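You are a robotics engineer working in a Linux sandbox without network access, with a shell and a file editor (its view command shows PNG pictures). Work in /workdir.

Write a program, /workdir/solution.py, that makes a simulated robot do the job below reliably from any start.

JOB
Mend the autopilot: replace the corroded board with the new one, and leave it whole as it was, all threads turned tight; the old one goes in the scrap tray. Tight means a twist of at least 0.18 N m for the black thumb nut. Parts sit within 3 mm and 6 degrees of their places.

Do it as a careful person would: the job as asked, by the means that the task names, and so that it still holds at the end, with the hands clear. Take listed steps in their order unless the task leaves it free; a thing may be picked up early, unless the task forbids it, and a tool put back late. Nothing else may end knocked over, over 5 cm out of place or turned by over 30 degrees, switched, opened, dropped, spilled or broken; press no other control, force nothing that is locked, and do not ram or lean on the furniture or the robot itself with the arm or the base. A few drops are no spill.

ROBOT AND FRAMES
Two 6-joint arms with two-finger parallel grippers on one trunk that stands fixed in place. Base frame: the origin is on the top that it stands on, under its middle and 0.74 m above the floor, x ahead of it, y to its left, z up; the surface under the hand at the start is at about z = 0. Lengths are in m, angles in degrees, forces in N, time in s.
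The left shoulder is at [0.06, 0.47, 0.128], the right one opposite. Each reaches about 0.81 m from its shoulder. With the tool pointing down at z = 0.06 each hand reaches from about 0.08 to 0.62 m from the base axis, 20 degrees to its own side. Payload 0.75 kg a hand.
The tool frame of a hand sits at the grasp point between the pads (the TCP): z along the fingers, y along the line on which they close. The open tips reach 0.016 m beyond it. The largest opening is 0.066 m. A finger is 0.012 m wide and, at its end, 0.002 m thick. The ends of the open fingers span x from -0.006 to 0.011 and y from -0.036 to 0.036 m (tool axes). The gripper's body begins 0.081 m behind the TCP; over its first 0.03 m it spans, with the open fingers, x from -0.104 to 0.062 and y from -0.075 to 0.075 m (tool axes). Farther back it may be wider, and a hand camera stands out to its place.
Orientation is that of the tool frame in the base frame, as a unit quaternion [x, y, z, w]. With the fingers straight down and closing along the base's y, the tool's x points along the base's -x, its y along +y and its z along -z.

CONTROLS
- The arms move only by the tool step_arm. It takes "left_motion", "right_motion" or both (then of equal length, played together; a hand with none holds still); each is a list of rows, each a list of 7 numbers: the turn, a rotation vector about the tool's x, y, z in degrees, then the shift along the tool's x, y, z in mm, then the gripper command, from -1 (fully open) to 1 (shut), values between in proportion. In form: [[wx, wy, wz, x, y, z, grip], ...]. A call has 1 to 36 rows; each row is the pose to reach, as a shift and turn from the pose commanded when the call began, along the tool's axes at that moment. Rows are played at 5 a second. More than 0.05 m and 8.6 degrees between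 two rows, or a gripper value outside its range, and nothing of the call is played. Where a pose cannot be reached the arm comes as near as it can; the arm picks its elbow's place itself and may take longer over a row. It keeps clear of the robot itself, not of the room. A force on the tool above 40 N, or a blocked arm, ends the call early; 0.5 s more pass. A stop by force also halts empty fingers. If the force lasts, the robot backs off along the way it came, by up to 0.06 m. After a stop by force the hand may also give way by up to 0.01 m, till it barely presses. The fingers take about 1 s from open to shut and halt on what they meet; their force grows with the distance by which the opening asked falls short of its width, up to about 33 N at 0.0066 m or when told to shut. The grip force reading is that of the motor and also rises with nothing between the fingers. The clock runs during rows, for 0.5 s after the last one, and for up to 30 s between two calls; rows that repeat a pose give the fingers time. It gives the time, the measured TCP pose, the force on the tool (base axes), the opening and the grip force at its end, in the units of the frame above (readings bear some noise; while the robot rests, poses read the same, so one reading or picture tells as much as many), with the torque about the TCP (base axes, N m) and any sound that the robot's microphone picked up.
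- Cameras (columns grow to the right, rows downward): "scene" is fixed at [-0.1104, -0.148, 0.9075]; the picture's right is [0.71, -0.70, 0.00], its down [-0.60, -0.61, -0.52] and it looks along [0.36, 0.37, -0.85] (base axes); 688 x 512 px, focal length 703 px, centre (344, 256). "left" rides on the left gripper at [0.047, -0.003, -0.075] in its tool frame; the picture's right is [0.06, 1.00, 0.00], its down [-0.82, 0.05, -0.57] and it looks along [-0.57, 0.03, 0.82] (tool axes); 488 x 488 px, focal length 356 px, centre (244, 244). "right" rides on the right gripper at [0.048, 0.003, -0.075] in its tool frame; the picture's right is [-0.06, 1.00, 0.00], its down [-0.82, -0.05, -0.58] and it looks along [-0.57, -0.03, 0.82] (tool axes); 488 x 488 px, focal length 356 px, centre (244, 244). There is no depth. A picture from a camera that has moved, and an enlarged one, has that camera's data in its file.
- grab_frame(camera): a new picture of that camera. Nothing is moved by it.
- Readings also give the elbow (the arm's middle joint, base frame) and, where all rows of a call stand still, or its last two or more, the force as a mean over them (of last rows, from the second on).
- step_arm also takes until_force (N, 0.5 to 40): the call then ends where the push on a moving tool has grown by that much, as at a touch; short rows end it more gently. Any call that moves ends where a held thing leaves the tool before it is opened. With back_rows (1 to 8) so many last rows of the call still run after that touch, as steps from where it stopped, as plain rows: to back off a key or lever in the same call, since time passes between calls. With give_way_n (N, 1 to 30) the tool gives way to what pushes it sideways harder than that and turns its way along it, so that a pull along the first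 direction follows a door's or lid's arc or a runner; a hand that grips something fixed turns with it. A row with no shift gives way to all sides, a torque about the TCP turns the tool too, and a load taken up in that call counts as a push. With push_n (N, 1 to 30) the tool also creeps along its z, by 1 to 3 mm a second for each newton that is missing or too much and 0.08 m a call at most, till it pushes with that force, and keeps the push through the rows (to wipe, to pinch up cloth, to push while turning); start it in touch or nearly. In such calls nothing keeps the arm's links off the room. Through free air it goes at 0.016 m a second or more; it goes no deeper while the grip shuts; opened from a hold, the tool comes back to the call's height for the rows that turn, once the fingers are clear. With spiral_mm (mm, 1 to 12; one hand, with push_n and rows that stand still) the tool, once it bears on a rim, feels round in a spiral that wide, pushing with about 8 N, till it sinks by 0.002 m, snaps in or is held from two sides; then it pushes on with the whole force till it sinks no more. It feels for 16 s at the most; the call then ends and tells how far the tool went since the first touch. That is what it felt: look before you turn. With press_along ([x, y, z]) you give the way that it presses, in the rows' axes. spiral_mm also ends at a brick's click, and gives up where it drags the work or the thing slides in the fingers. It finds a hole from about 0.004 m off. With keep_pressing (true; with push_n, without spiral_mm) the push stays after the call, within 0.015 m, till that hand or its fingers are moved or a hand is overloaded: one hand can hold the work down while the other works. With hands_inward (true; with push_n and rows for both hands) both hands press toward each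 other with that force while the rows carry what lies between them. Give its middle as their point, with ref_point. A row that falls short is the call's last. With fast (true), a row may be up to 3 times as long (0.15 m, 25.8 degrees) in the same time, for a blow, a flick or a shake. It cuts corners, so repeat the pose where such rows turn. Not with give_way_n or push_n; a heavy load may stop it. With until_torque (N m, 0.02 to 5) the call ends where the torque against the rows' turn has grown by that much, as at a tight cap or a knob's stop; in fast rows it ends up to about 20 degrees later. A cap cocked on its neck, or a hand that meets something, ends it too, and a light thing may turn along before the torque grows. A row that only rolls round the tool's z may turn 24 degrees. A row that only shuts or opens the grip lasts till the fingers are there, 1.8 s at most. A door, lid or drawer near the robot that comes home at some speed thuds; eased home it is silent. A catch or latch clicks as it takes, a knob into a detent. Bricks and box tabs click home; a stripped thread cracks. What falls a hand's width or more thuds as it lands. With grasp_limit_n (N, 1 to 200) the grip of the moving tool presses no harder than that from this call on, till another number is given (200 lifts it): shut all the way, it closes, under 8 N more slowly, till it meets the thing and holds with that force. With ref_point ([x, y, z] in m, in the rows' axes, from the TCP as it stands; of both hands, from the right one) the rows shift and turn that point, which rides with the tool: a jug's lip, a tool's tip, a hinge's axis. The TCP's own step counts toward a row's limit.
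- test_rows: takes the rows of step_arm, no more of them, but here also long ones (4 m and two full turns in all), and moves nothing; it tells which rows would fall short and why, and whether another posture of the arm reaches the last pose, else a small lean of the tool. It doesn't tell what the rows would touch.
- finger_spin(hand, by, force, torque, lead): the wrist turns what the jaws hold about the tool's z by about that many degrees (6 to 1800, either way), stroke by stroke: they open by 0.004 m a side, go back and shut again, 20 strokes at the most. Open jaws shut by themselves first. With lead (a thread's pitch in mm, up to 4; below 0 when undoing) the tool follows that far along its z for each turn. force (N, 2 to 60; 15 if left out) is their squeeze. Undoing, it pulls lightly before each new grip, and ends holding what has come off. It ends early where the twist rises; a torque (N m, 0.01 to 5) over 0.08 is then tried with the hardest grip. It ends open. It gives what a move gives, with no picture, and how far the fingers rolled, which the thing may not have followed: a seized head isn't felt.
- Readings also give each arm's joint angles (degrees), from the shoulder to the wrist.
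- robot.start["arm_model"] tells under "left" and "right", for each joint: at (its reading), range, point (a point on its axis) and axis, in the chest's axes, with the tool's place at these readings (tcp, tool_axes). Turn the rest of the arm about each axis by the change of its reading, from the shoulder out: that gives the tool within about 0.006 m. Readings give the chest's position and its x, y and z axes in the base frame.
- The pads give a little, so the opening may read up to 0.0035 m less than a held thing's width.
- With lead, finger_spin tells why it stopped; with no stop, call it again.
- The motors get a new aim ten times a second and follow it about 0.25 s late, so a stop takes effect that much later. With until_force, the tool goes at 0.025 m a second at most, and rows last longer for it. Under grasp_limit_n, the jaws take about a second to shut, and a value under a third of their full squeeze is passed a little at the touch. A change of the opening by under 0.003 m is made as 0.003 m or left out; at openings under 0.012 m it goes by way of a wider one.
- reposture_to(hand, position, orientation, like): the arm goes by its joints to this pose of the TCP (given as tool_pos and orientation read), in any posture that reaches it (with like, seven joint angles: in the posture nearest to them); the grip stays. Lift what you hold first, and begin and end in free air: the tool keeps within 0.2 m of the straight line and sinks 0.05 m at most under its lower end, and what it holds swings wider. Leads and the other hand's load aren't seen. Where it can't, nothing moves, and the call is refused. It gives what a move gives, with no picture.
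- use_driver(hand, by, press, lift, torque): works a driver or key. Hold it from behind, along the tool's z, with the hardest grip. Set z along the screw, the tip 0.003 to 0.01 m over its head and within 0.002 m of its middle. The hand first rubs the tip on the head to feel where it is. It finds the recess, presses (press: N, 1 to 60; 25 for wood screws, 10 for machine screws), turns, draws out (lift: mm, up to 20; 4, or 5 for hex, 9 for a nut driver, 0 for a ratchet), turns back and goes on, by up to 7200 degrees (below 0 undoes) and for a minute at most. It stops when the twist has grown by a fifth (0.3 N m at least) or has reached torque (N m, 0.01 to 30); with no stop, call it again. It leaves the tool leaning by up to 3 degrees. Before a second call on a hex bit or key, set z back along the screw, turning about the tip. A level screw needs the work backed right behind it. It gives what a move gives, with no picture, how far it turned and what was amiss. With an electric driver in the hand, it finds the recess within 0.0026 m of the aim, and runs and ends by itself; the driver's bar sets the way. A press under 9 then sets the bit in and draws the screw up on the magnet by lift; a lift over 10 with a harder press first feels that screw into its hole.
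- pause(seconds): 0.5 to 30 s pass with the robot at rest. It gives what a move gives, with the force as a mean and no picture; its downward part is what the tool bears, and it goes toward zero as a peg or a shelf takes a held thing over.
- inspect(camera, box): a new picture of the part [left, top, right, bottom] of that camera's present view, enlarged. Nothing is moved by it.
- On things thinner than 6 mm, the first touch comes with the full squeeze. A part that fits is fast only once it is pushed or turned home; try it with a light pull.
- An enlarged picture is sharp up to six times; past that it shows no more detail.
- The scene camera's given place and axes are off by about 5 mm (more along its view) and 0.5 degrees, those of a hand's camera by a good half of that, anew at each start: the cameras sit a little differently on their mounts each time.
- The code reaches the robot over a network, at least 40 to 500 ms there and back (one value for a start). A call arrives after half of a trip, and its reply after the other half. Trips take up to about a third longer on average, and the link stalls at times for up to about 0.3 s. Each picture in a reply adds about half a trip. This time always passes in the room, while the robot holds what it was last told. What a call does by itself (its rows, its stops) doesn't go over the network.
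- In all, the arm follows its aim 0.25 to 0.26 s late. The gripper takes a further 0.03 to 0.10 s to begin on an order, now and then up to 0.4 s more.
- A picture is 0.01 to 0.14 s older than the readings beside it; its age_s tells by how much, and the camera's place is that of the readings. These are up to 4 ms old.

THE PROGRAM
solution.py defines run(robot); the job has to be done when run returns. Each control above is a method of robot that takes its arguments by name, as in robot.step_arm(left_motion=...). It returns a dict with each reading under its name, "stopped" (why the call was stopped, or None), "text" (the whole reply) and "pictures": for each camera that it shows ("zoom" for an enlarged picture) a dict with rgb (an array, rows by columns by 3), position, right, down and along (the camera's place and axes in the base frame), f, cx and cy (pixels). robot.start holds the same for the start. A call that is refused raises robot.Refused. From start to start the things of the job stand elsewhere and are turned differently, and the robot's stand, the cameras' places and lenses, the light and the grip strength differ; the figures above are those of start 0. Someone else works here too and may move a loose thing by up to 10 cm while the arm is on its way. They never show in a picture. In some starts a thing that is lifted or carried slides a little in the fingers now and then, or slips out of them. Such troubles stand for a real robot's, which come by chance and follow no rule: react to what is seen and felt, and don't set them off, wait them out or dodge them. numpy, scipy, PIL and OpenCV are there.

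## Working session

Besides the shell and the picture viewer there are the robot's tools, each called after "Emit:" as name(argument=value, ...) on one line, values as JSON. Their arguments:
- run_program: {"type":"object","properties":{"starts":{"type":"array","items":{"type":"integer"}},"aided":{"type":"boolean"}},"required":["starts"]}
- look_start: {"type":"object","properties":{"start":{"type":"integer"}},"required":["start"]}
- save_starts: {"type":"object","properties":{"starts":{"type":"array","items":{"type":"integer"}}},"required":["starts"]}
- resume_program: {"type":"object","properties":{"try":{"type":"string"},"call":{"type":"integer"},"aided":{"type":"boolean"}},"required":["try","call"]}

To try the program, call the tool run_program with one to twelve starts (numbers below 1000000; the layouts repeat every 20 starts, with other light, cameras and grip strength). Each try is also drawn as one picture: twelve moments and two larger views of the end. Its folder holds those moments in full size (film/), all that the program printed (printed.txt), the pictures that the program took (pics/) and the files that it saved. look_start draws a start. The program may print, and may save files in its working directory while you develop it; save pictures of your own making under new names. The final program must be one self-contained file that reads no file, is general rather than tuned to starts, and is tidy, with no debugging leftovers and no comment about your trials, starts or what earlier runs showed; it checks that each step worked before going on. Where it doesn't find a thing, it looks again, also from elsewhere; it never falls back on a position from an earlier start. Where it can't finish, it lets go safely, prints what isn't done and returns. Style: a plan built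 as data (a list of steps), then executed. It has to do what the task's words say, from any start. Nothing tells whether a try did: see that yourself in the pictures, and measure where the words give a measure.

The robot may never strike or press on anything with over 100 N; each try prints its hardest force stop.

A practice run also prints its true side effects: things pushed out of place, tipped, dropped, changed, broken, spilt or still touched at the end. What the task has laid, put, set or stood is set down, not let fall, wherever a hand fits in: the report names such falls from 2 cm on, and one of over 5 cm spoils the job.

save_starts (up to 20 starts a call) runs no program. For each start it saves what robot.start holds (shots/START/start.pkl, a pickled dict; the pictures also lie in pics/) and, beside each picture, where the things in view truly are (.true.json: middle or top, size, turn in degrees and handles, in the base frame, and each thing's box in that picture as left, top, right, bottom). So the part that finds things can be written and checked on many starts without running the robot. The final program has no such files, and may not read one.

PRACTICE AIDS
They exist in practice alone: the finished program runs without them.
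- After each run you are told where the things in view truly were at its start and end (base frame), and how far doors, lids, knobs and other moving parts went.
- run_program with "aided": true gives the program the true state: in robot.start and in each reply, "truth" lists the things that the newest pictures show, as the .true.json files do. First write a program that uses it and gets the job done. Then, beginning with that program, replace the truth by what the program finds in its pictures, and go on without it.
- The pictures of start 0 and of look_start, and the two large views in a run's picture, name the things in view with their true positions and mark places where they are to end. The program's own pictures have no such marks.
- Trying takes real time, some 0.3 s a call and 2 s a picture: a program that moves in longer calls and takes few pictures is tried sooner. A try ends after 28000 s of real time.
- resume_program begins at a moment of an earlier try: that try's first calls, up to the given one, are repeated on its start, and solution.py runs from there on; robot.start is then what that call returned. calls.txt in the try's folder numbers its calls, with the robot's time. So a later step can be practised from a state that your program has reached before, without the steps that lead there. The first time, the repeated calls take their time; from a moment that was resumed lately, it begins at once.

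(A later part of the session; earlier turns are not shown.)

```bash
cd /workdir && ls && ls src dev && wc -l src/*.py && cat dev/mk.sh && cat dev/trace.py
```

```text
__pycache__
dev
mont.py
pics
runs
shots
solution.py
src
src_old
start0
dev:
PA.pkl
PB.pkl
base0.py
bench.py
bench.sh
calib.py
e1.py
e10.py
e11.py
e2.py
e3.py
e4.py
e5.py
e6.py
e7.py
e8.py
e9.py
fake.py
hb.py
hcache.py
holds.py
kin0.py
lib.py
lows.py
mk.sh
pm.py
pm2.py
presses.py
pulls.py
puts.py
rec.py
shove.py
solution_025.py
solution_027.py
solution_032.py
src_035
trace.py
truth.py
x1.py

src:
a_geom.py
b_shapes.py
c_view.py
d_models.py
e_chain.py
f_arm.py
g_bench.py
h_job.py
  118 src/a_geom.py
  127 src/b_shapes.py
  300 src/c_view.py
   92 src/d_models.py
  139 src/e_chain.py
  327 src/f_arm.py
  246 src/g_bench.py
  517 src/h_job.py
 1866 total
#!/bin/bash
# mk.sh          -> final; mk.sh t ['python line'] -> with tracing
cd /workdir
cat src/[a-z]_*.py > solution.py
if [ "$1" = t ]; then cat dev/trace.py >> solution.py; echo "$2" >> solution.py; fi
python3 -m py_compile solution.py; date


import pickle, time, glob
LOG=[];OFFSET=[0]
np.set_printoptions(precision=1,suppress=True,linewidth=200)
class Rec:
    def __init__(s,robot):
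        s.r=robot; s.start=robot.start; s.Refused=robot.Refused; s.last=s.seen=s.start; LOG.append(('start',{},s.start))
    def __getattr__(s,n):
        def f(**k):
            t=time.time();r=getattr(s.r,n)(**k);r['wall']=time.time()-t
            LOG.append((n,k,r))
            if 'left_tool_pos' in r:
                s.last=r
                ex=[l[:110] for l in r['text'].split('\n') if l.startswith(('heard','stopped'))]
                if ex: say('    !',ex)
            if r.get('truth'): s.seen=r
            return r
        return f
import builtins
def say(*a):
    with open('trace.txt','a') as f: builtins.print(f'[{len(LOG)-1+OFFSET[0]}]',*a,file=f)
def print(*a):
    say('PRINT',*a);builtins.print(f'[{len(LOG)-1+OFFSET[0]}]',*a)
TN={'cover':'cover','bar':'bar','nut':'nut','stand':'stand','tray':'tray','leaflet':'leaflet','new board':'new','old board':'corroded','autopilot':'cover'}
OFF=[np.zeros(3)]
def tru(name,T):
    key=next((v for k,v in TN.items() if k in name),'?');r=next((r for n,k,r in LOG[::-1] if r.get('truth')),None)
    c=[(np.array(t['centre'])*1000+OFF[0],t) for t in (r['truth'] if r else []) if key in t['name'] and 'centre' in t]
    if not c: return ''
    p,t=min(c,key=lambda x:norm(x[0][:2]-T[:2,3]));h={'cover':54,'bar':6,'nut':8,'new':33,'corroded':33,'stand':7.5,'tray':17.5}.get(key,0)
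    return f"err {apply(T,(0,0,h))-p} yaw {(yaw_of(T)-t['yaw']-90+90)%180-90:.0f} tilt {t['tilt']}"
def patch(cls,name):
    def deco(f):
        old=getattr(cls,name);setattr(cls,name,lambda *a,**k:f(old,*a,**k))
    return deco
FITS=[];_locate=locate
def locate(*a,**k):
    f=_locate(*a,**k);FITS.append(f);return f
def fs(fits): return ' '.join(f'{f.support:.2f},{f.balance:.2f}/{f.count:.0f}' for f in fits)
@patch(Bench,'take_bearings')
def _(old,s,view,arm,*a,**k):
    p=arm.pose;n=len(FITS);ok=old(s,view,arm,*a,**k);say('  bearings',arm.hand,ok,fs(FITS[n:]),gap(p,arm.pose),'at',arm.pose[:3,3]);return ok
@patch(Bench,'find')
def _(old,s,view,arm,thing,*a,**k):
    p=thing.pose;n=len(FITS);ok=old(s,view,arm,thing,*a,**k);T=thing.pose
    if ok and thing.name=='autopilot':
        c=[t for t in LOG[0][2].get('truth',[]) if 'cover' in t['name'] and 'centre' in t]
        if c: OFF[0]=(T[:3,3]-np.array(c[0]['centre'])*1000)*(1,1,0)
    say('  find',thing.name,arm.hand if arm else 'scene',ok,fs(FITS[n:]),*([f'agr {view.agreement(thing.shape,T):.2f}',T[:3,3],round(yaw_of(T)),'moved',gap(p,T)[[0,1,5]] if p is not None else '',tru(thing.name,T)] if ok else []));return ok
@patch(Arm,'_measure_hold')
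def _(old,s,view):
    h=s.hold;n=len(FITS);old(s,view);say('  hold',s.load.name,fs(FITS[n:]),gap(h,s.hold),tru(s.load.name,s.pose@s.hold))
@patch(Arm,'lower')
def _(old,s,goal,*a,**k):
    m=gap(goal,s.pose);h=old(s,goal,*a,**k);say('  lower from',m,'to',gap(goal,s.pose),'push',s.robot.last[s.hand+'_ft_force'][2]);return h
@patch(Arm,'press')
def _(old,s,n,*a,**k):
    p=s.pose;r=old(s,n,*a,**k)
    if n: say('  press',n,s.robot.last[s.hand+'_ft_force'],gap(p,s.pose))
    return r
@patch(Arm,'roll_to')
def _(old,s,roll,*a,**k):
    r=old(s,roll,*a,**k)
    if s.grip==1: say(f'  roll {s.roll:.0f} twist {s.twist:.2f} op {s.opening:.1f}',s.pose[:3,3])
    return r
@patch(Job,'comes_off')
def _(old,s,arm):
    p=arm.pose;n=len(LOG);r=old(s,arm);q=LOG[n][2]
    say('  pull',r,'rise',np.array(q[arm.hand+'_tool_pos'])*1000-np.array(next(x[2] for x in LOG[n-1::-1] if 'left_tool_pos' in x[2])[arm.hand+'_tool_pos'])*1000,'force',q[arm.hand+'_ft_force']);return r
@patch(Job,'choose')
def _(old,s,thing,places):
    r=old(s,thing,places)
    if not r: say('  choose',thing.name,'NONE');return r
    arm,g=r;say('  choose',thing.name,arm.hand,'lean',round(np.degrees(np.arcsin(g[0,2]*g[1,1]-g[1,2]*g[0,1]))),'yaw',round(yaw_of(thing.pose@g@DOWN)),*([g[:3,3],(thing.pose@g)[:3,2]] if thing.tumbled else []));return arm,g
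@patch(Job,'lift')
def _(old,s,arm,thing,grasp,*a,**k):
    say('  lift',thing.name,'miss',gap(thing.pose@grasp,arm.pose),'op',round(arm.opening,1))
    COUNT[thing.name]=COUNT.get(thing.name,0)+1
    rng=np.random.default_rng(int(abs(arm.pose[0,3])*1000))
    if SLIP and rng.random()<SLIP and COUNT[thing.name]<4:
        g=Arm.glide
        def glide(self,goal,**k):
            Arm.glide=g;h=rng.uniform(8,22);say('FORCED slip',thing.name,round(h));g(self,shift(z=h)@self.pose,pace=9)
            self._read(self.robot.step_arm(**{self.hand+'_motion':[[0]*6+[1-2*(self.opening+6)/66]]}))
            self.grip=1-2*self.opening/66;g(self,shift(z=25)@self.pose);self.fingers_to(0)
        Arm.glide=glide
    return old(s,arm,thing,grasp,*a,**k)
COUNT={};SLIP=0
@patch(Bench,'fallen_back')
def _(old,s,view,thing):
    n=len(FITS);ok=old(s,view,thing);say('  fallen back',thing.name,ok,fs(FITS[n:]),*([thing.on.name,thing.local[:3,3],rotvec(thing.local),tru(thing.name,thing.pose)] if ok else []));return ok
@patch(Bench,'check_seat')
def _(old,s,view,thing):
    n=len(FITS);p=thing.pose
    try: return old(s,view,thing)
    finally: say('  seat',thing.name,fs(FITS[n:]),gap(p,FITS[-1].pose),tru(thing.name,p))
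FORCE=set()
@patch(Job,'take')
def _(old,s,thing,places):
    if thing.name in FORCE and places.on is s.autopilot and not s.holder(thing):
        FORCE.discard(thing.name);g=thing.grasps;keep=g.costs.copy();rng=np.random.default_rng(int(abs(thing.pose[0,3])*1000))
        if thing.threaded: g.costs=keep+np.where(np.abs(g.poses[:,2,2]+np.cos(np.radians(rng.choice([20,40]))))<0.01,0,50)
        if thing.name=='bar': g.costs=keep+np.where(np.abs(g.poses[:,1,3])>30,0,50)
        say('FORCED relay',thing.name)
        try: arm=old(s,thing,places if thing.name=='bar' else s.stopovers(thing,places))
        finally: g.costs=keep
        if thing.name=='new board': s.set_down(arm,s.stopovers(thing,places))
    return old(s,thing,places)
DROP={}
@patch(Arm,'travel')
def _(old,s,goal,boxes):
    if s.load and DROP.get(s.load.name):
        DROP[s.load.name]-=1
        if not DROP[s.load.name]:
            rng=np.random.default_rng(int(abs(s.pose[0,3])*1000)+SEED);k=int(rng.integers(*ROWS));step=Arm._step;name=s.load.name
            def drop(self,rows,**o):
                Arm._step=step;rows=np.array(rows,float)[:k+3];rows[k:,6]=1-2*30/66
                self._read(self.robot.step_arm(**{self.hand+'_motion':rows.tolist()}));self._forget();self.grip=rows[-1,6]
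                self.robot.pause(seconds=1.5);r=self.robot.grab_frame(camera='scene')
                say('FORCED drop',name,'row',k,'at',self.pose[:3,3],*[(t['name'],t.get('centre'),t.get('yaw'),t.get('tilt')) for t in r.get('truth',[]) if name in t['name']])
                self.fingers_to(0)
            Arm._step=drop
    return old(s,goal,boxes)
SEED=0;ROWS=(1,9)
JOB=[None]
@patch(Arm,'look')
def _(old,s):
    if SAVE: checkpoint(f'look{len(LOG)}',JOB[0])
    return old(s)
@patch(Job,'overview')
def _(old,s):
    if SAVE: checkpoint(f'look{len(LOG)}',JOB[0])
    return old(s)
def checkpoint(name,state):
    class P(pickle.Pickler):
        def persistent_id(s,o):
            if isinstance(o,Rec): return 'R'
            if isinstance(o,type) and globals().get(o.__name__) is o and o.__module__==__name__: return o.__name__
        def reducer_override(s,o):
            if not isinstance(o,(type,Rec)) and type(o).__module__==__name__ and hasattr(o,'__dict__') and globals().get(type(o).__name__) is type(o):
                return (object.__new__,(type(o),),{k:v for k,v in o.__dict__.items() if k not in('edge_maps','colours','tone','logs','maps','frame')})
            return NotImplemented
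    with open(f'ck_{name}.pkl','wb') as f: P(f).dump((len(LOG)-1+OFFSET[0],state,OFF[0]))
def restore(run,name,R):
    class U(pickle.Unpickler):
        def persistent_load(s,i): return R if i=='R' else globals()[i]
    OFFSET[0],state,OFF[0]=U(open(glob.glob(f'/workdir/runs/{run}*/ck_{name}.pkl')[0],'rb')).load()
    return state
RESUME=None;UNTIL=99;SAVE=True
def run(robot):
    R=Rec(robot);t0=time.time()
    try:
        job=restore(*RESUME,R) if RESUME else Job(R)
        JOB[0]=job
        for number,(words,action,names) in enumerate(PLAN):
            if RESUME and number<RESUME[1] or number>UNTIL: continue
            if SAVE: checkpoint(number,job)
            say('STEP',number,words,'t',R.last['time'],'wall',round(time.time()-t0))
            try: job.perform(action,names)
            except Stuck as trouble:
                job.give_up();print('STOPPED',trouble);return
        say('DONE',R.last['time'],'wall',round(time.time()-t0))
    finally:
        if SAVE: pickle.dump(LOG,open('log.pkl','wb'))
@patch(Bench,'find_fallen')
def _(old,s,view,cover,patches,rng):
    ok=old(s,view,cover,patches,rng);T=cover.pose
    say('  fallen',ok,[int(p.area) for p in patches],T[:3,3],'up',T[:3,2],tru('cover',T) if ok else '');return ok
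@patch(Job,'set_down')
def _(old,s,arm,places):
    say('  set down',arm.load.name,arm.hand,len(places.poses));return old(s,arm,places)
@patch(Job,'bring')
def _(old,s,arm,places):
    T=old(s,arm,places)
    if places.on is None: say('  brought to',T[:3,3],'up',T[:3,2],'tool z',arm.pose[:3,2],'q',arm.q)
    return T
```

```bash
cd /workdir && cat src/a_geom.py src/b_shapes.py src/d_models.py src/e_chain.py
```

```text
"""Mends the autopilot: opens it, swaps the corroded board for the new one and closes it tight.

Lengths are in mm and angles in degrees. Poses are 4 x 4 matrices, often stacks of them.
The job itself is the list PLAN at the end of the file.
"""

from functools import cached_property

import cv2
import numpy as np
from scipy.spatial.transform import Rotation


class Stuck(Exception):
    """A step can't be finished."""


class Mishap(Exception):
    """A try at a step has gone wrong; the step may be tried again."""


# ---------------------------------------------------------------- geometry

UP = np.array([0.0, 0.0, 1.0])
inv = np.linalg.inv
norm = np.linalg.norm


def unit(v):
    return np.asarray(v, float) / norm(v, axis=-1, keepdims=True)


def vector(*parts):
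    return np.stack(np.broadcast_arrays(*parts), axis=-1).astype(float)


def grid(*axes):
    return vector(*np.meshgrid(*axes, indexing="ij")).reshape(-1, len(axes))


def spin(turns):
    """Rotation matrices from rotation vectors."""
    turns = np.array(turns, float)
    return Rotation.from_rotvec(turns.reshape(-1, 3), degrees=True).as_matrix().reshape(turns.shape + (3,))


def pose(place=(0, 0, 0), axes=np.eye(3)):
    T = np.zeros(np.broadcast_shapes(np.shape(place)[:-1], axes.shape[:-2]) + (4, 4))
    T[..., :3, :3], T[..., :3, 3], T[..., 3, 3] = axes, place, 1
    return T


def shift(x=0.0, y=0.0, z=0.0):
    return pose(vector(x, y, z))


def turn(x=0.0, y=0.0, z=0.0):
    return pose(axes=spin(vector(x, y, z)))


def upright(columns):
    """The rotation matrix nearest to these three rounded axes."""
    return Rotation.from_matrix(np.transpose(columns)).as_matrix()


def rotvec(T):
    turns = Rotation.from_matrix(T[..., :3, :3].reshape(-1, 3, 3)).as_rotvec(degrees=True)
    return turns.reshape(T.shape[:-2] + (3,))


def apply(T, points):
    place = T[..., :3, 3] if np.ndim(points) == 1 else T[..., None, :3, 3]
    return np.asarray(points, float) @ np.swapaxes(T[..., :3, :3], -1, -2) + place


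def gap(A, B):
    """The shift and the turn, in base axes, that take pose A to pose B."""
    return np.concatenate([B[..., :3, 3] - A[..., :3, 3], rotvec(B @ inv(A))], axis=-1)


def nudge(T, d):
    """Pose T shifted by d[:3] and turned about its own origin by d[3:], in base axes."""
    return pose(T[..., :3, 3] + d[..., :3], spin(d[..., 3:]) @ T[..., :3, :3])


def near(A, B, distance, angle=180.0):
    d = gap(A, B)
    return norm(d[:3]) < distance and norm(d[3:]) < angle


def yaw_of(T):
    return np.degrees(np.arctan2(T[1, 0] - T[0, 1], T[0, 0] + T[1, 1]))


def flatten(T):
    """The pose nearest to T that stands upright on the table."""
    return shift(*T[:2, 3]) @ turn(z=yaw_of(T))


def lever(arm):
    """How a small shift and turn of one point shows at another, that far from it."""
    L = np.eye(6)
    L[:3, 3:] = np.radians(np.cross(np.eye(3), arm)).T
    return L


def doubt(place, angle, about=(0, 0, 0)):
    """A pose's covariance, from spreads of place and of angle about a point that far from its origin."""
    L = lever(-np.asarray(about, float))
    return L @ np.diag(np.r_[np.broadcast_to(place, 3), np.broadcast_to(angle, 3)] ** 2.0) @ L.T


def sliding(distance, angle):
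    """The covariance of a thing that may have slid and turned on the table."""
    return doubt((distance, distance, 0.05), (0.05, 0.05, angle))


DOWN = turn(y=180)


# ---------------------------------------------------------------- shapes

def rounded(width, length, radius, steps=3):
    """The corners of a rectangle with rounded corners, counter-clockwise."""
    if radius <= 0:
        return np.array([[1, 1], [-1, 1], [-1, -1], [1, -1]]) * [width / 2, length / 2]
    corners = []
    for k, centre in enumerate(rounded(width - 2 * radius, length - 2 * radius, 0)):
        a = (k + np.linspace(0, 1, steps + 1)) * np.pi / 2
        corners.append(centre + radius * np.c_[np.cos(a), np.sin(a)])
    return np.vstack(corners)


def circle(radius, steps=24):
    a = np.arange(steps) * 2 * np.pi / steps
    return radius * np.c_[np.cos(a), np.sin(a)]


def ring(outline, z, at=(0, 0)):
    return np.c_[np.add(outline, at), np.full(len(outline), float(z))]


def box(low, high, T=np.eye(4)):
    """A box as the pose of its middle and its half sizes."""
    return T @ pose(np.add(low, high) / 2), np.subtract(high, low) / 2


def distances(points, boxes):
    """How far each point lies outside the nearest box; negative inside."""
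    least = np.full(points.shape[:-1], np.inf)
    for T, half in boxes:
        beyond = np.abs((points - T[:3, 3]) @ T[:3, :3]) - half
        least = np.minimum(least, norm(np.maximum(beyond, 0), axis=-1) + np.minimum(beyond.max(axis=-1), 0))
    return least


class Shape:
    """Convex solids, the edges that they show in a picture, and probes: points of a known colour."""

    def __init__(self):
        self.solids, self.boxes, self.probes = [], [], {}
        self.edges = np.zeros((0, 4, 3))
        self.weights = np.zeros((0, 2))

    def _add_edges(self, start, end, first, second, crease, outline):
        rows = np.stack(np.broadcast_arrays(start, end, first, second), axis=1)
        self.edges = np.concatenate([self.edges, rows])
        self.weights = np.concatenate([self.weights, vector(crease, outline, np.zeros(len(rows)))[:, :2]])

    def solid(self, rings, crease=0.3, outline=1.0):
        """A stack of rings; crease and outline weigh its inner edges and its silhouette."""
        rings = np.array(rings, float)
        after = np.roll(rings, -1, axis=1)
        sides = unit(np.cross(after[:-1] - rings[:-1], rings[1:] - rings[:-1]))
        faces = [-UP, *sides, UP]
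        for k in range(len(rings)):
            sharp = np.sum(faces[k] * faces[k + 1], axis=-1) < 0.8
            self._add_edges(rings[k], after[k], faces[k], faces[k + 1], crease * sharp, outline)
        for k, side in enumerate(sides):
            before = np.roll(side, 1, axis=0)
            sharp = np.sum(side * before, axis=-1) < 0.5
            self._add_edges(rings[k], rings[k + 1], side, before, crease * sharp, outline)
        normals, corners = np.vstack([-UP, UP, *sides]), rings.reshape(-1, 3)
        self.solids.append((normals, (corners @ normals.T).max(axis=0)))
        self.boxes.append(box(corners.min(axis=0), corners.max(axis=0)))
        return self

    def block(self, width, length, low, high, radius=0.0, bevel=0.0, at=(0, 0), **weights):
        rings = [ring(rounded(width, length, radius), z, at) for z in (low, high - bevel)]
        if bevel:
            inner = rounded(width - 2 * bevel, length - 2 * bevel, max(radius - bevel, 0.1 * radius))
            rings.append(ring(inner, high, at))
        return self.solid(rings, **weights)

    def rod(self, radius, low, high, bevel=0.0, at=(0, 0), **weights):
        rings = [ring(circle(radius), z, at) for z in (low, high - bevel)]
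        if bevel:
            rings.append(ring(circle(radius - bevel), high, at))
        return self.solid(rings, **weights)

    def mark(self, points, normal=UP, weight=1.0):
        """A closed line on a face: the border of a label, the rim of a hole."""
        points = np.array(points, float)
        self._add_edges(points, np.roll(points, -1, axis=0), normal, normal, weight, 0.0)
        return self

    def probe(self, colour, points):
        self.probes[colour] = np.array(points, float)
        return self

    def join(self, other, T):
        """Adds the solids and edges of another shape that stands at T."""
        edges = other.edges @ T[:3, :3].T
        edges[:, :2] += T[:3, 3]
        self.edges, self.weights = np.concatenate([self.edges, edges]), np.concatenate([self.weights, other.weights])
        for normals, reach in other.solids:
            turned = normals @ T[:3, :3].T
            self.solids.append((turned, reach + turned @ T[:3, 3]))
        self.boxes += [(T @ middle, half) for middle, half in other.boxes]
        return self

    @cached_property
    def frame(self):
        """Points along the edges of its boxes."""
        points = []
        for middle, half in self.boxes:
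            marks = grid(*(np.linspace(-1, 1, int(h // 18) + 2) for h in half))
            points.append(apply(middle, marks[np.sum(np.abs(marks) == 1, axis=1) > 1] * half))
        return np.vstack(points)

    def hidden(self, eye, points):
        """Which points the solids hide from the eye; all in the shape's own frame."""
        out = np.zeros(len(points), bool)
        rays = points - eye
        ways = unit(rays)
        for (normals, reach), (middle, half) in zip(self.solids, self.boxes):
            toward = middle[:3, 3] - eye
            close = np.flatnonzero(~out & (toward @ toward - (ways @ toward) ** 2 < half @ half))
            if len(close):
                slope = rays[close] @ normals.T
                t = (reach - 0.2 - normals @ eye) / np.where(slope == 0, 1e-12, slope)
                enter = np.where(slope < 0, t, 0.0).max(axis=1)
                leave = np.where(slope >= 0, t, 1.0).min(axis=1)
                out[close] = enter < np.minimum(leave, 1.0)
        return out


# ---------------------------------------------------------------- the things' shapes

STUDS = (76, -76)
SLOTS = (0, 42, -42)
TRAY_FLOOR = 4.0
ON_STAND = shift(z=5)


def fingers_shape(opening, margin=0.0):
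    """Both fingers in the tool frame; with a margin, all that the gripper may hide."""
    shape = Shape()
    for side in (-1, 1):
        def section(z, x0, x1, y0, y1):
            outline = rounded(x1 - x0 + 2 * margin, y1 - y0 + 2 * margin, 0)
            return ring(outline, z, ((x0 + x1) / 2, side * (opening + y0 + y1) / 2))
        root, tip = section(-58.3, -28.0, 23.55, 7.41, 33.98), section(15.5 + margin, -1.25, 8.69, -0.07, 1.7)
        shape.solid([root, tip], crease=0)
    return shape


def autopilot_shape():
    """The fixed part; its probes are those of the closed autopilot."""
    shape = Shape().block(79.3, 235.4, 0, 4.2, 6, crease=0, outline=0.5)
    shape.block(100, 194.4, 0, 16, 10.6, 0.8, outline=0.5).block(10, 107.4, 0, 14.7, at=(-55, 0), crease=0.5)
    shape.block(86, 180, 16, 35.8, 6.2, 3, outline=0.5).mark(ring(rounded(77.5, 171.5, 2.5), 35.8))
    for at in grid([-27, 27], [-108, 108]):
        shape.mark(ring(circle(3.9, 12), 4.6, at), weight=0.5)
    for y in STUDS:
        shape.rod(6.1, 35.8, 86.7, at=(0, y), outline=0.5).rod(3, 86.7, 113, 1, at=(0, y))
    shape.probe("blue", cover_shape().probes["blue"] + (0, 0, 16))
    return shape.probe("green", grid([-56], range(-48, 49, 12), [7]))


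def cover_shape():
    shape = Shape().block(94, 188, 0, 88, 10, 2).block(12.7, 70, 88, 108, 1.7, 0.5, outline=0.5)
    shape.mark([(-47.4, -65.2, 23.8), (-47.4, 65.2, 23.8), (-47.4, 65.2, 68.3), (-47.4, -65.2, 68.3)], (-1, 0, 0), 1.5)
    for y in STUDS:
        shape.mark(ring(circle(4, 12), 88, (0, y)))
    top, corners = grid([-39, 0, 39], [-84, -42, 0, 42, 84], [82]), grid([-39, 39], [-84, 84], [8, 45])
    return shape.probe("blue", np.r_[top, corners])


def bar_shape():
    shape = Shape().block(16.15, 170, 0, 12, 2.9, 0.6)
    for y in STUDS:
        shape.mark(ring(circle(5.3, 12), 12, (0, y)))
    shape.probe("grey", np.r_[grid([-26, 26], [-70, 0, 70], [6]), grid([0], [-104, 104], [6])])
    return shape.probe("cream", grid([0], np.linspace(-66, 66, 13), [6]))


def nut_shape():
    shape = Shape().rod(9.5, 0, 3.5, outline=0.5).rod(13.3, 3.5, 16, crease=0.5).mark(ring(circle(3.3), 16))
    return shape.probe("black", ring(circle(8, 8), 10)).probe("grey", ring(circle(26, 10), 10))


def board_shape():
    """The plug points down; the lettering on the handle reads toward +x."""
    shape = Shape().block(64, 12, 54.7, 66, 0.8, 0.6).block(64, 1.65, 12.1, 54.7, crease=0, outline=0.5)
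    plug = [(28.2, 4.1), (-28.2, 4.1), (-24.05, -4.1), (24.05, -4.1)]
    shape.solid([ring(plug, 0), ring(plug, 12.1)], crease=0, outline=0.3)
    return shape.probe("green", np.r_[grid([-28, -24, 24, 28], [0], [57, 62]), grid([-27, 27], [0], [20, 35, 48])])


def stand_shape():
    shape = Shape().block(90.7, 64.6, 0, 14.5, 4.3, 0.7)
    return shape.probe("pink", grid([-38, -19, 0, 19, 38], [-26, -14, 14, 26], [10]))


def tray_shape():
    shape = Shape().solid([ring(rounded(size, size, size / 2 - 48), z) for size, z in ((118, 0), (126, 5), (130, 35))])
    return shape.probe("red", np.r_[grid(*[[-55, -25, 25, 55]] * 2, [28]), grid([-48, 48], [-48, 48], [6])])


def leaflet_shape():
    """A printed sheet that leans back on its foot; the probes lie on its figures and on blank paper."""
    sheet = Shape().block(420, 305, -2, 0, at=(0, 152.5), crease=1.0)
    for u, v in grid([-151.5, -50.5, 50.5, 151.5], [74, 206]):
        sheet.mark(ring(rounded(101, 132, 0), 0, (u, v)), weight=0.3)
    lean = shift(x=-96.5) @ turn(y=30) @ turn(z=-90) @ turn(x=90)
    ink = [(-170, 205), (-140, 195), (-62, 214), (-38, 202), (54, 213), (-175, 88), (-150, 85), (-125, 62),
           (-15, 126), (25, 95), (50, 85), (76, 64), (122, 76), (150, 66), (180, 56)]
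    blank = np.r_[grid([10, 70, 130, 190], [290]), grid([-185, -85, 15, 115], [155]), grid([20, 80, 120, 185], [22]),
                  [(-125, 250), (-150, 255), (45, 250), (75, 125), (125, 105), (180, 105), (-60, 122), (185, 232)]]
    shape = Shape().join(sheet, lean).block(193, 420, 0, 2, crease=0, outline=0)
    return shape.probe("ink", apply(lean, ring(ink, 0))).probe("cream", apply(lean, ring(blank, 0)))


TRUNK = Shape().block(90, 90, 0, 90).join(Shape().block(50, 50, 0, 600), shift(z=70) @ turn(y=-19))
TABLE_AND_ROBOT = [box((-900, -900, -200), (900, 900, 0)), *TRUNK.boxes,
                   *(box((-130, y - 100, 0), (160, y + 100, 100)) for y in (470, -470))]


# ---------------------------------------------------------------- the arms' joints

JOINTS = [0, 1, 3, 4, 5, 6]


def read_pose(reply, hand):
    axes = Rotation.from_quat(reply[hand + "_orientation"]).as_matrix()
    return pose(np.array(reply[hand + "_tool_pos"]) * 1000, axes)


class Chain:
    """The kinematics of one arm, which stands straight up when all joints read zero."""

    LOW = np.array([-150, -95, 24, -130, 12, -171])
    HIGH = np.array([150, 66, 170, 130, 123, 171])
    COMFORT = np.array([20, 10, 35, 60, 20, 80])

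    def __init__(self, start, hand):
        model = start["arm_model"][hand]
        chest = pose(np.array(start["chest position"]) * 1000, upright(start["chest axes"]))
        self.points = apply(chest, np.array(model["point"])[JOINTS] * 1000)
        self.axes = unit(np.array(model["axis"])[JOINTS] @ chest[:3, :3].T)
        self.tool = chest @ pose(np.array(model["tcp"]) * 1000, upright(model["tool_axes"]))
        self.tool, self.points, self.axes = self.frames(-np.array(model["at"])[JOINTS])
        self.sense = np.sign(self.axes[0, 2])
        self.shoulder, self.wrist = self.points[1], apply(inv(self.tool), self.points[4])

    def frames(self, q):
        """The tool's pose, and each joint's point and axis."""
        T, points, axes = np.eye(4), [], []
        for point, axis, R in zip(self.points, self.axes, np.moveaxis(spin(self.axes * q[..., None]), -3, 0)):
            T = T @ pose(point - R @ point, R)
            points.append(apply(T, point))
            axes.append(T[..., :3, :3] @ axis)
        return T @ self.tool, np.stack(points, axis=-2), np.stack(axes, axis=-2)

    def forward(self, q):
        return self.frames(q)[0]

    def _solve(self, goal):
        x, y, z = np.moveaxis(apply(goal, self.wrist) - self.shoulder, -1, 0)
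        upper = self.points[2] - self.shoulder
        a, b, crook = norm(upper), norm(self.points[4] - self.points[2]), np.arctan2(upper[0], upper[2])
        bend = np.arccos(np.clip((x * x + y * y + z * z - a * a - b * b) / (2 * a * b), -1, 1))
        heading = np.degrees(np.arctan2(y, x))
        lean = np.degrees(np.arctan2(np.hypot(x, y), z) - np.arctan2(b * np.sin(bend), a + b * np.cos(bend)) - crook)
        elbow = np.degrees(bend + crook)
        R = turn(y=-lean - elbow) @ turn(z=-heading) @ goal
        wrist = np.degrees([np.arctan2(R[..., 1, 2], R[..., 0, 2]), np.arccos(np.clip(R[..., 2, 2], -1, 1)),
                            np.arctan2(R[..., 2, 1], -R[..., 2, 0])])
        return vector(heading, lean, elbow, *wrist) * (self.sense, 1, 1, self.sense, 1, self.sense)

    def solve(self, goal):
        """The joint angles that reach the goal, elbow up; out of reach, the arm is left straight."""
        return self._solve(goal @ inv(self.forward(self._solve(goal))) @ goal)

    def strain(self, q):
        """How near a posture is to the joints' limits; infinite beyond them."""
        spare = np.minimum(q - self.LOW, self.HIGH - q) / self.COMFORT
        return np.where(spare < 0, np.inf, np.maximum(1 - spare, 0) ** 2).sum(axis=-1)

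    def within_reach(self, T, reach=575.0):
        """The pose drawn in toward the shoulder, on its level, till the wrist is no farther than that."""
        out = apply(T, self.wrist) - self.shoulder
        most = np.sqrt(np.maximum(np.square(reach) - out[..., 2] ** 2, 150.0 ** 2))
        return pose(out * (1, 1, 0) * np.minimum(most / norm(out[..., :2], axis=-1) - 1, 0)[..., None]) @ T

    def mechanics(self, q):
        """The tool's pose, its Jacobian, and the joints' torques (N m) from the arm's weight and from 1 kg held."""
        T, points, axes = self.frames(q)
        tip = T[..., :3, 3]

        def weight(place, links):
            return 9.81e-3 * np.sum(np.cross(points - place[..., None, :], UP) * axes, axis=-1) * (np.arange(6) < links)

        own = (0.9 * weight((points[..., 1, :] + 3 * points[..., 2, :]) / 4, 2) + 0.7 * weight(points[..., 3, :], 3)
               + 0.4 * weight(points[..., 4, :], 4) + 0.8 * weight(apply(T, (0, 0, -110)), 6))
        columns = np.concatenate([np.radians(np.cross(axes, tip[..., None, :] - points)), axes], axis=-1)
        return T, np.swapaxes(columns, -1, -2), own, weight(tip, 6)


class Skew:
    """How an arm's true tool pose lies from its reading: a Gaussian process, fed by pictures."""

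    def __init__(self, chain):
        self.chain = chain
        self.places, self.values, self.noises = [], [], []
        self.gram = self.solver = np.zeros((0, 0))
        self.postures, self.bumps, self.trend = np.zeros((0, 6)), np.zeros((0, 6)), np.zeros(21)

    def _place(self, q, payload):
        """The posture, its Jacobian, and the effects of joint offsets, the stand, the hand and the load."""
        T, J, _, held = self.chain.mechanics(q)
        stand, hand = np.zeros(J.shape[:-1] + (3,)), np.zeros(J.shape)
        stand[..., 0, 0], stand[..., 1, 1], stand[..., 5, 2] = 12.0, 12.0, 1.0
        stand[..., :3, 2] = np.radians(np.cross(UP, T[..., :3, 3] - (300, 0, 0)))
        hand[..., :3, :3], hand[..., 3:, 3:] = T[..., :3, :3] * (0.3, 0.3, 0.8), T[..., :3, :3] * 0.3
        load = J * (payload * held * (0, 0.2, 0.2, 0.5, 0.5, 0))[..., None, :]
        return q, J, np.concatenate([2.0 * J, stand, hand, load], axis=-1)

    @staticmethod
    def _likeness(apart):
        own, shared = np.exp(-(apart / 50) ** 2), np.exp(-np.sum((apart / 25) ** 2, axis=-1, keepdims=True))
        return 0.5 ** 2 * own + 0.2 ** 2 * shared

    def _kernel(self, a, b):
        return (a[1] * self._likeness(a[0] - b[0])) @ b[1].T + a[2] @ b[2].T

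    def _cross(self, place):
        return np.hstack([np.zeros((6, 0))] + [self._kernel(place, other) for other in self.places])

    def mean(self, q, payload):
        _, J, effects = self._place(q, payload)
        offsets = np.sum(self._likeness(q[..., None, :] - self.postures) * self.bumps, axis=-2)
        return (J @ offsets[..., None])[..., 0] + effects @ self.trend

    def covariance(self, q, payload):
        place = self._place(q, payload)
        cross = self._cross(place)
        return self._kernel(place, place) - cross @ self.solver @ cross.T

    def learn(self, q, payload, value, noise):
        """Adds a sighting; the newest counts most."""
        place = self._place(q, payload)
        cross = self._cross(place)
        self.gram = np.block([[self.gram, cross.T], [cross, self._kernel(place, place)]])
        for store, item in ((self.places, place), (self.values, value), (self.noises, noise)):
            store.append(item)
        total = self.gram.copy()
        for k, (other, own) in enumerate(zip(self.places, self.noises)):
            newest = np.array_equal(other[0], q)
            total[6 * k:6 * k + 6, 6 * k:6 * k + 6] += own + (doubt(0.1, 0.04) if newest else doubt(0.5, 0.2))
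        self.solver = inv(total)
        weights = (self.solver @ np.concatenate(self.values)).reshape(-1, 6)
        self.postures = np.array([other[0] for other in self.places])
        self.bumps = np.array([w @ other[1] for w, other in zip(weights, self.places)])
        self.trend = sum(w @ other[2] for w, other in zip(weights, self.places))
```

```bash
cd /workdir && cat src/f_arm.py
```

```text
# ---------------------------------------------------------------- an arm

WIDE_OPEN = 66.0
FINGER = np.array([(1, 1.5, 14, 2), (6.5, 1.5, 14, 2), (-1.5, 4, 4, 4), (7, 4, 4, 4),
                   (-5, 8, -12, 6.5), (8, 8, -12, 6.5), (-9, 13.5, -32, 10), (9, 13.5, -32, 10),
                   (-14, 20, -58, 15), (10, 20, -58, 15)])
PALM = np.r_[grid([-42, 0, 42], [-55, 0, 55], [-101], [21]), grid([-82], [0], [-104, -135], [26]),
             [(47, 0, -85, 18), (0, 0, -145, 45), (0, 0, -195, 50)]]


def hand_spheres(opening):
    """Spheres (x, y, z, radius) in the tool frame that cover the hand."""
    finger = FINGER + (0, opening / 2, 0, 0)
    return np.r_[finger, finger * (1, -1, 1, 1), PALM]


def paced(steps):
    """Shares of a way, none longer than one in so many steps, with a soft start and end."""
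    count = int(np.ceil(steps)) + 2
    speed = np.minimum(np.minimum(np.arange(count) + 1, count - np.arange(count)), 3)
    return (np.cumsum(speed) / speed.sum())[:, None]


class Arm:
    """One arm, moved in true poses. Its commands allow for the joints' sag and friction.

    A joint comes to rest short of its command by its slack, on the side that it came from.
    astray is how far the present command lies from the one that this model gives for the present posture.
    """

    SAG = np.array([0.0, 0.12, 0.12, 0.7, 0.7, 0.0])
    GIVE = np.array([0.25, 0.22, 0.33, 0.7, 0.7, 0.7])
    JITTER = np.array([0.07, 0.12, 0.15, 0.12, 0.18, 0.12])

    def __init__(self, robot, hand):
        self.robot, self.hand = robot, hand
        self.chain = Chain(robot.start, hand)
        self.skew = Skew(self.chain)
        self.slack = np.array([0.3, 0.65, 0.5, 0.12, 0.12, 0.3])
        self.side, self.astray = np.zeros(6), np.zeros(6)
        self.unsure = np.array([np.diag([1.0, (0.4 * width) ** 2]) for width in self.slack])
        self.grip, self.load, self.held_width = -1.0, None, 0.0
        self.hold, self.anchor, self.jarred = np.eye(4), np.eye(4), False
        self._read(robot.start)
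        view = View(robot.start["pictures"][hand])
        self.white = view.white
        self.mount, self.mount_support = inv(read_pose(robot.start, hand)) @ view.pose, 0.65
        self._measure_mount(view)

    # ---- where it is

    def _read(self, reply):
        rough = np.array(reply[self.hand + "_joint angles"])[JOINTS]
        exact = self.chain.solve(read_pose(reply, self.hand))
        self.q = exact if np.abs(exact - rough).max() < 3 else rough
        self.opening = reply[self.hand + "_opening"] * 1000
        self.twist = -float(np.array(reply[self.hand + "_torque"]) @ read_pose(reply, self.hand)[:3, 2])
        self.heard = " ".join(line for line in reply["text"].splitlines() if line.startswith("heard"))

    @property
    def payload(self):
        return self.load.mass if self.load else 0.0

    @property
    def pose(self):
        return self.pose_at(self.q)

    @property
    def roll(self):
        """The last joint's angle about the tool's z."""
        return self.q[5] * self.chain.sense

    def pose_at(self, q):
        return nudge(self.chain.forward(q), self.skew.mean(q, self.payload))

    def joints_for(self, goal, rounds=3):
        """The joint readings at which the tool truly stands at the goal."""
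        q = self.chain.solve(goal)
        for _ in range(rounds):
            q = self.chain.solve(nudge(goal, -self.skew.mean(q, self.payload)))
        return q

    def body(self, tool, q, opening):
        """The centres and radii of spheres that cover the hand and the forearm."""
        spheres = hand_spheres(opening)
        elbow, wrist = self.chain.frames(q)[1][..., 2:3, :], apply(tool, self.chain.wrist[None])
        forearm = wrist + (elbow - wrist) * np.array([[0.25], [0.5], [0.75]])
        return np.concatenate([apply(tool, spheres[:, :3]), forearm], axis=-2), np.r_[spheres[:, 3], 45, 35, 35]

    def room(self, tool, q, boxes, opening, spare=0.0):
        """The least clearance from the boxes, as a share of that wanted: little at the tips, more farther back."""
        centres, radii = self.body(tool, q, opening)
        back = 16 - apply(inv(tool), centres)[..., 2]
        return ((distances(centres, boxes) - radii) / (spare + np.clip(2 + 0.25 * back, 2, 35))).min(axis=-1)

    # ---- commands

    def _aim(self, q, side):
        """The joint command under which the arm comes to rest at q."""
        _, _, own, held = self.chain.mechanics(q)
        return q - self.SAG * own - self.GIVE * self.payload * held + side * self.slack

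    @property
    def command(self):
        return self._aim(self.q, self.side) + self.astray

    def _note(self, command):
        self.astray = command - self._aim(self.q, self.side)

    def _forget(self):
        """After a call that has changed the command in a way of its own."""
        self.astray = np.zeros(6)
        self.unsure[:, 0, 0] += 1.0

    def _adapt(self, command, moved, travelled):
        """A Kalman step per joint on the offset of the command and on the slack."""
        self._note(command)
        for j, P in enumerate(self.unsure):
            P += np.diag([0.03 ** 2 + (travelled / 120) ** 2, 0.005 ** 2 + (travelled / 4000) ** 2])
            if not moved[j] and self.astray[j] * self.side[j] <= 0:
                self.astray[j] = np.clip(self.astray[j], -2 * self.slack[j], 2 * self.slack[j])
                continue
            row = np.array([1.0, self.side[j]])
            gain = P @ row / (row @ P @ row + self.JITTER[j] ** 2)
            P -= np.outer(gain, row @ P)
            self.slack[j] = np.clip(self.slack[j] + gain[1] * self.astray[j], 0.02, 1.4)
            self.astray[j] *= 1 - gain @ row

    def _step(self, rows, **options):
        """One call of step_arm. Returns why it stopped, if it did."""
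        try:
            reply = self.robot.step_arm(**{self.hand + "_motion": np.asarray(rows, float).tolist()}, **options)
        except self.robot.Refused as refusal:
            raise Mishap(f"a move of the {self.hand} arm was refused: {refusal}") from refusal
        self._read(reply)
        if reply["stopped"]:
            self._forget()
        thing = self.load
        if thing and (self.opening < self.held_width - 4 or "left the tool" in (reply["stopped"] or "")):
            thing.lose(self.pose @ self.hold, slipped=True)
            self.carry(None)
            raise Mishap(f"the {thing.name} slipped out of the fingers")
        return reply["stopped"]

    def _play(self, joints, sides, free=True, **options):
        """Runs through joint angles, each with the sides of the slack to take up; free means in free air."""
        for first in range(0, len(joints), 32):
            part, side = joints[first:first + 32], sides[first:first + 32]
            aims, before = np.vstack([self.command, self._aim(part, side)]), self.q
            d = gap(self.chain.forward(aims[:-1]), self.chain.forward(aims[1:]))
            counts = np.maximum(norm(d[:, :3], axis=1) / 47, norm(d[:, 3:], axis=1) / 8.2).astype(int) + 1
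            steps = np.vstack([np.linspace(a, b, n + 1)[1:] for a, b, n in zip(aims, aims[1:], counts)])
            steps = inv(self.chain.forward(aims[0])) @ self.chain.forward(steps)
            stopped = self._step(np.c_[rotvec(steps), steps[:, :3, 3], np.full(len(steps), self.grip)], **options)
            if stopped:
                self.side = side[norm(part - self.q, axis=1).argmin()]
                if "until_force" not in options:
                    raise Mishap(f"the {self.hand} arm met something in its way")
                self._note(self._aim(self.q, 0))
                return stopped
            self.side = side[-1]
            if free:
                moved = self.q * self.side > (np.vstack([before, part]) * self.side).min(axis=0) + 0.05
                self._adapt(aims[-1], moved, norm(gap(self.chain.forward(before), self.chain.forward(self.q))))
            else:
                self._note(aims[-1])
        return None

    def _follow(self, joints, **options):
        """Runs through joint angles, taking up each joint's slack as it turns round."""
        joints = np.vstack([joints, joints[-1]])
        side, farthest, sides = self.side, self.q, []
        for q, ahead in zip(joints, np.vstack([joints[1:], joints[-1]])):
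            turned = ((ahead - farthest) * side <= 0) & (np.abs(ahead - farthest) > 0.12)
            side = np.where(turned, np.sign(ahead - farthest), side)
            farthest = np.where((q - farthest) * side > 0, q, farthest)
            sides.append(side)
        return self._play(joints, np.array(sides), **options)

    def work(self, rows, **options):
        """Plays rows in the tool's axes, in touch with something."""
        command, before, self.grip = self.command, self.q, rows[-1][6]
        stopped = self._step(rows, **options)
        self.side = np.where(np.abs(self.q - before) > 0.3, np.sign(self.q - before), self.side)
        if not stopped:
            self._note(self.chain.solve(self.chain.forward(command) @ pose(rows[-1][3:6], spin(rows[-1][:3]))))
        return stopped

    # ---- moves

    def _reachable(self, goal):
        q = self.joints_for(goal)
        if q[2] < 18 or abs(q[5]) > 174 or q[4] > 125:
            raise Mishap(f"the {self.hand} arm can't reach that far")
        return q

    def glide(self, goal, pace=12.0, **options):
        """Moves along the straight line."""
        start = self.chain.forward(self.q)
        d = gap(start, self.chain.forward(self._reachable(goal)))
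        shares = paced(max(norm(d[:3]) / pace, norm(d[3:]) / 5))
        return self._follow(self.chain.solve(nudge(start, d * shares)), **options)

    def travel(self, goal, boxes):
        """Moves by the joints, rising and drawing in as far as it takes to keep clear of the boxes."""
        end, choices = self._reachable(goal), grid([0, 50, 110, 190], [0, 50, 110, 190], [590, 460])
        vias = [self.joints_for(self.chain.within_reach(shift(z=choices[:, k]) @ T, choices[:, 2]), 1)
                for k, T in enumerate((self.pose, goal))]
        for k, own in enumerate((self.q, end)):
            vias[k][(choices[:, k] == 0) & (choices[:, 2] > 500)] = own
            vias[k][np.isinf(self.chain.strain(vias[k]))] = own
        routes = np.stack(np.broadcast_arrays(self.q, *vias, end), axis=1)
        q = routes[:, :-1, None] + np.diff(routes, axis=1)[:, :, None] * np.linspace(0, 1, 20)[:, None]
        tools = self.pose_at(q)
        room = self.room(tools, q, boxes, self.opening, spare=20)
        if self.load:
            room = np.minimum(room, distances(apply(tools @ self.hold, self.load.shape.frame), boxes).min(axis=-1) / 30)
        d = gap(tools[:, :, :-1], tools[:, :, 1:])
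        steps = np.maximum(norm(d[..., :3], axis=-1) / 30, norm(d[..., 3:], axis=-1) / 6.5)
        cost = np.sum((steps + 0.02) * (1 + 40 * np.maximum(1 - room[..., 1:], 0) ** 2), axis=(1, 2))
        best = np.argmin(cost + 2 * np.sum(steps.sum(axis=2) > 0, axis=1))
        if room[best].min() < min(0, room[best, 0, 0] - 0.1):
            raise Mishap(f"the {self.hand} arm finds no clear way")
        legs = zip(routes[best], routes[best, 1:], steps[best].max(axis=1) * 19)
        self._follow(np.vstack([a + (b - a) * paced(n) for a, b, n in legs if n > 0] or [end]))

    def settle(self, goal, within):
        """Comes to rest at the goal with every joint's slack taken up for a move down; it asks less with each try."""
        q, onward = self._reachable(goal), self.joints_for(shift(z=-10) @ goal)
        side = np.where(np.abs(onward - q) > 0.12, np.sign(onward - q), np.where(self.side == 0, 1.0, self.side))
        for limit in within * 1.2 ** np.arange(7):
            miss = gap(self.pose, goal)
            if norm(miss[:2]) < limit and abs(miss[2]) < 1 + limit and norm(miss[3:]) < 0.8 * limit:
                return
            back = ((q - self.q) * side < -0.05) | (self.side != side)
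            behind = np.where(back, q - 0.4 * side, self.q)
            sides = [np.where(back, -side, side)] * 2 + [side] * 4
            self._play(np.array([behind] * 3 + [(behind + q) / 2, q, q]), np.array(sides))

    def lower(self, goal, depths=(5, 11, 17)):
        """Goes down till something bears the load. Returns how far above the goal it ends."""
        self.jarred = True
        for depth in depths:
            stopped = self.glide(shift(z=-depth) @ goal, pace=5, free=False, until_force=14)
            height = self.pose[2, 3] - goal[2, 3]
            if stopped or height + depth > 2.5:
                break
        return height

    def press(self, newtons):
        """Bears straight down with about that force where the tool is; with none, no joint presses either way."""
        side, held = self.side, self.chain.mechanics(self.q)[3]
        now = self.q + self.command - self._aim(self.q, 0)
        then = self.q + self.GIVE * held * newtons / 9.81
        self._play(now + (then - now) * np.array([[0.35], [0.7], [1], [1], [1]]), np.zeros((5, 6)), free=False)
        command, self.side = self.command, side
        self._note(command)

    def carry(self, thing, hold=np.eye(4)):
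        """Notes what the hand holds from now on, and where."""
        command = self.command
        self.load, self.held_width = thing, self.opening
        self.hold, self.anchor, self.jarred = hold, hold, False
        self._note(command)

    def fingers_to(self, opening):
        if opening == 0 or abs(opening - self.opening) > 2:
            self.work([[0] * 6 + [1 - 2 * opening / WIDE_OPEN]])

    def roll_to(self, roll, rise=(0, 0, 0), **options):
        """Rolls the tool to that angle of the last joint, and shifts the command by rise, in base axes."""
        by, move = roll - self.roll, self.pose[:3, :3].T @ rise
        count = int(np.ceil(abs(by) / 23.5))
        shares = [*np.linspace(0, 1, count + 1)[1:], 1, 1]
        return self.work([[0, 0, by * share, *(move * share), self.grip] for share in shares], **options)

    # ---- its camera

    def look(self):
        view = View(self.robot.grab_frame(camera=self.hand)["pictures"][self.hand], self.white)
        if self.mount_support < 0.8 and not self.load:
            self._measure_mount(view)
        view.pose = self.pose @ self.mount
        view.blockers = [(fingers_shape(self.opening, 0.8), inv(self.mount))]
        if self.load:
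            self._measure_hold(view)
            view.blockers.append((self.load.shape, inv(self.mount) @ self.hold))
        return view

    def _measure_mount(self, view):
        """Finds by the edges of both fingers how the camera sits on the hand."""
        view.pose = self.mount
        for spread in (4.0, 8.0):
            fit = locate(view, fingers_shape(self.opening), np.eye(4), doubt(spread, 0.3, view.pose[:3, 3]))
            if fit.support > self.mount_support:
                self.mount, self.mount_support = inv(fit.pose) @ view.pose, fit.support

    def _measure_hold(self, view):
        """Finds how the load lies between the pads. It may have slid down; that it has swung needs clear signs."""
        tool, anchor = self.pose, self.anchor
        axes = np.kron(np.eye(2), tool[:3, :3])
        best, margin = Fit(tool @ self.hold, 0.4, 0.3), 0.0
        for slide, swing in ((0.4, 0.25), (2.5, 3.0), (7.0, 10.0)):
            spread = doubt((slide, 0.4, slide), (0.7, swing, 0.7), (0, 0, 10) - anchor[:3, 3])
            fit = locate(view, self.load.shape, tool @ anchor, axes @ spread @ axes.T + doubt((0, 0, 5), 0))
            if fit.quality > best.quality + margin:
                best, self.hold = fit, inv(tool) @ fit.pose
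                self.anchor = self.hold if margin else anchor
            if best.quality > (0.58 if margin else 0.7 + self.jarred):
                break
            margin = 0.02 if self.jarred else 0.1
        self.jarred = False

    def blur(self, T):
        """The covariance with which a thing at T seems out of place for want of knowing the tool's true pose."""
        L = lever(T[:3, 3] - self.pose[:3, 3])
        return L @ (2.0 * self.skew.covariance(self.q, self.payload) + doubt(1.0, 0.4)) @ L.T

    def correct(self, view, fit, T, spread):
        """Learns the tool's true pose from the fit of a thing that stands at T, within that spread."""
        tool = self.pose
        back = inv(lever(T[:3, 3] - tool[:3, 3]))
        noise = back @ (inv(fit.information / 4 + inv(doubt(30, 10))) + spread) @ back.T
        self.skew.learn(self.q, self.payload, gap(self.chain.forward(self.q), T @ inv(fit.pose) @ tool), noise)
        view.pose, fit.pose = self.pose @ self.mount, self.pose @ inv(tool) @ fit.pose
```

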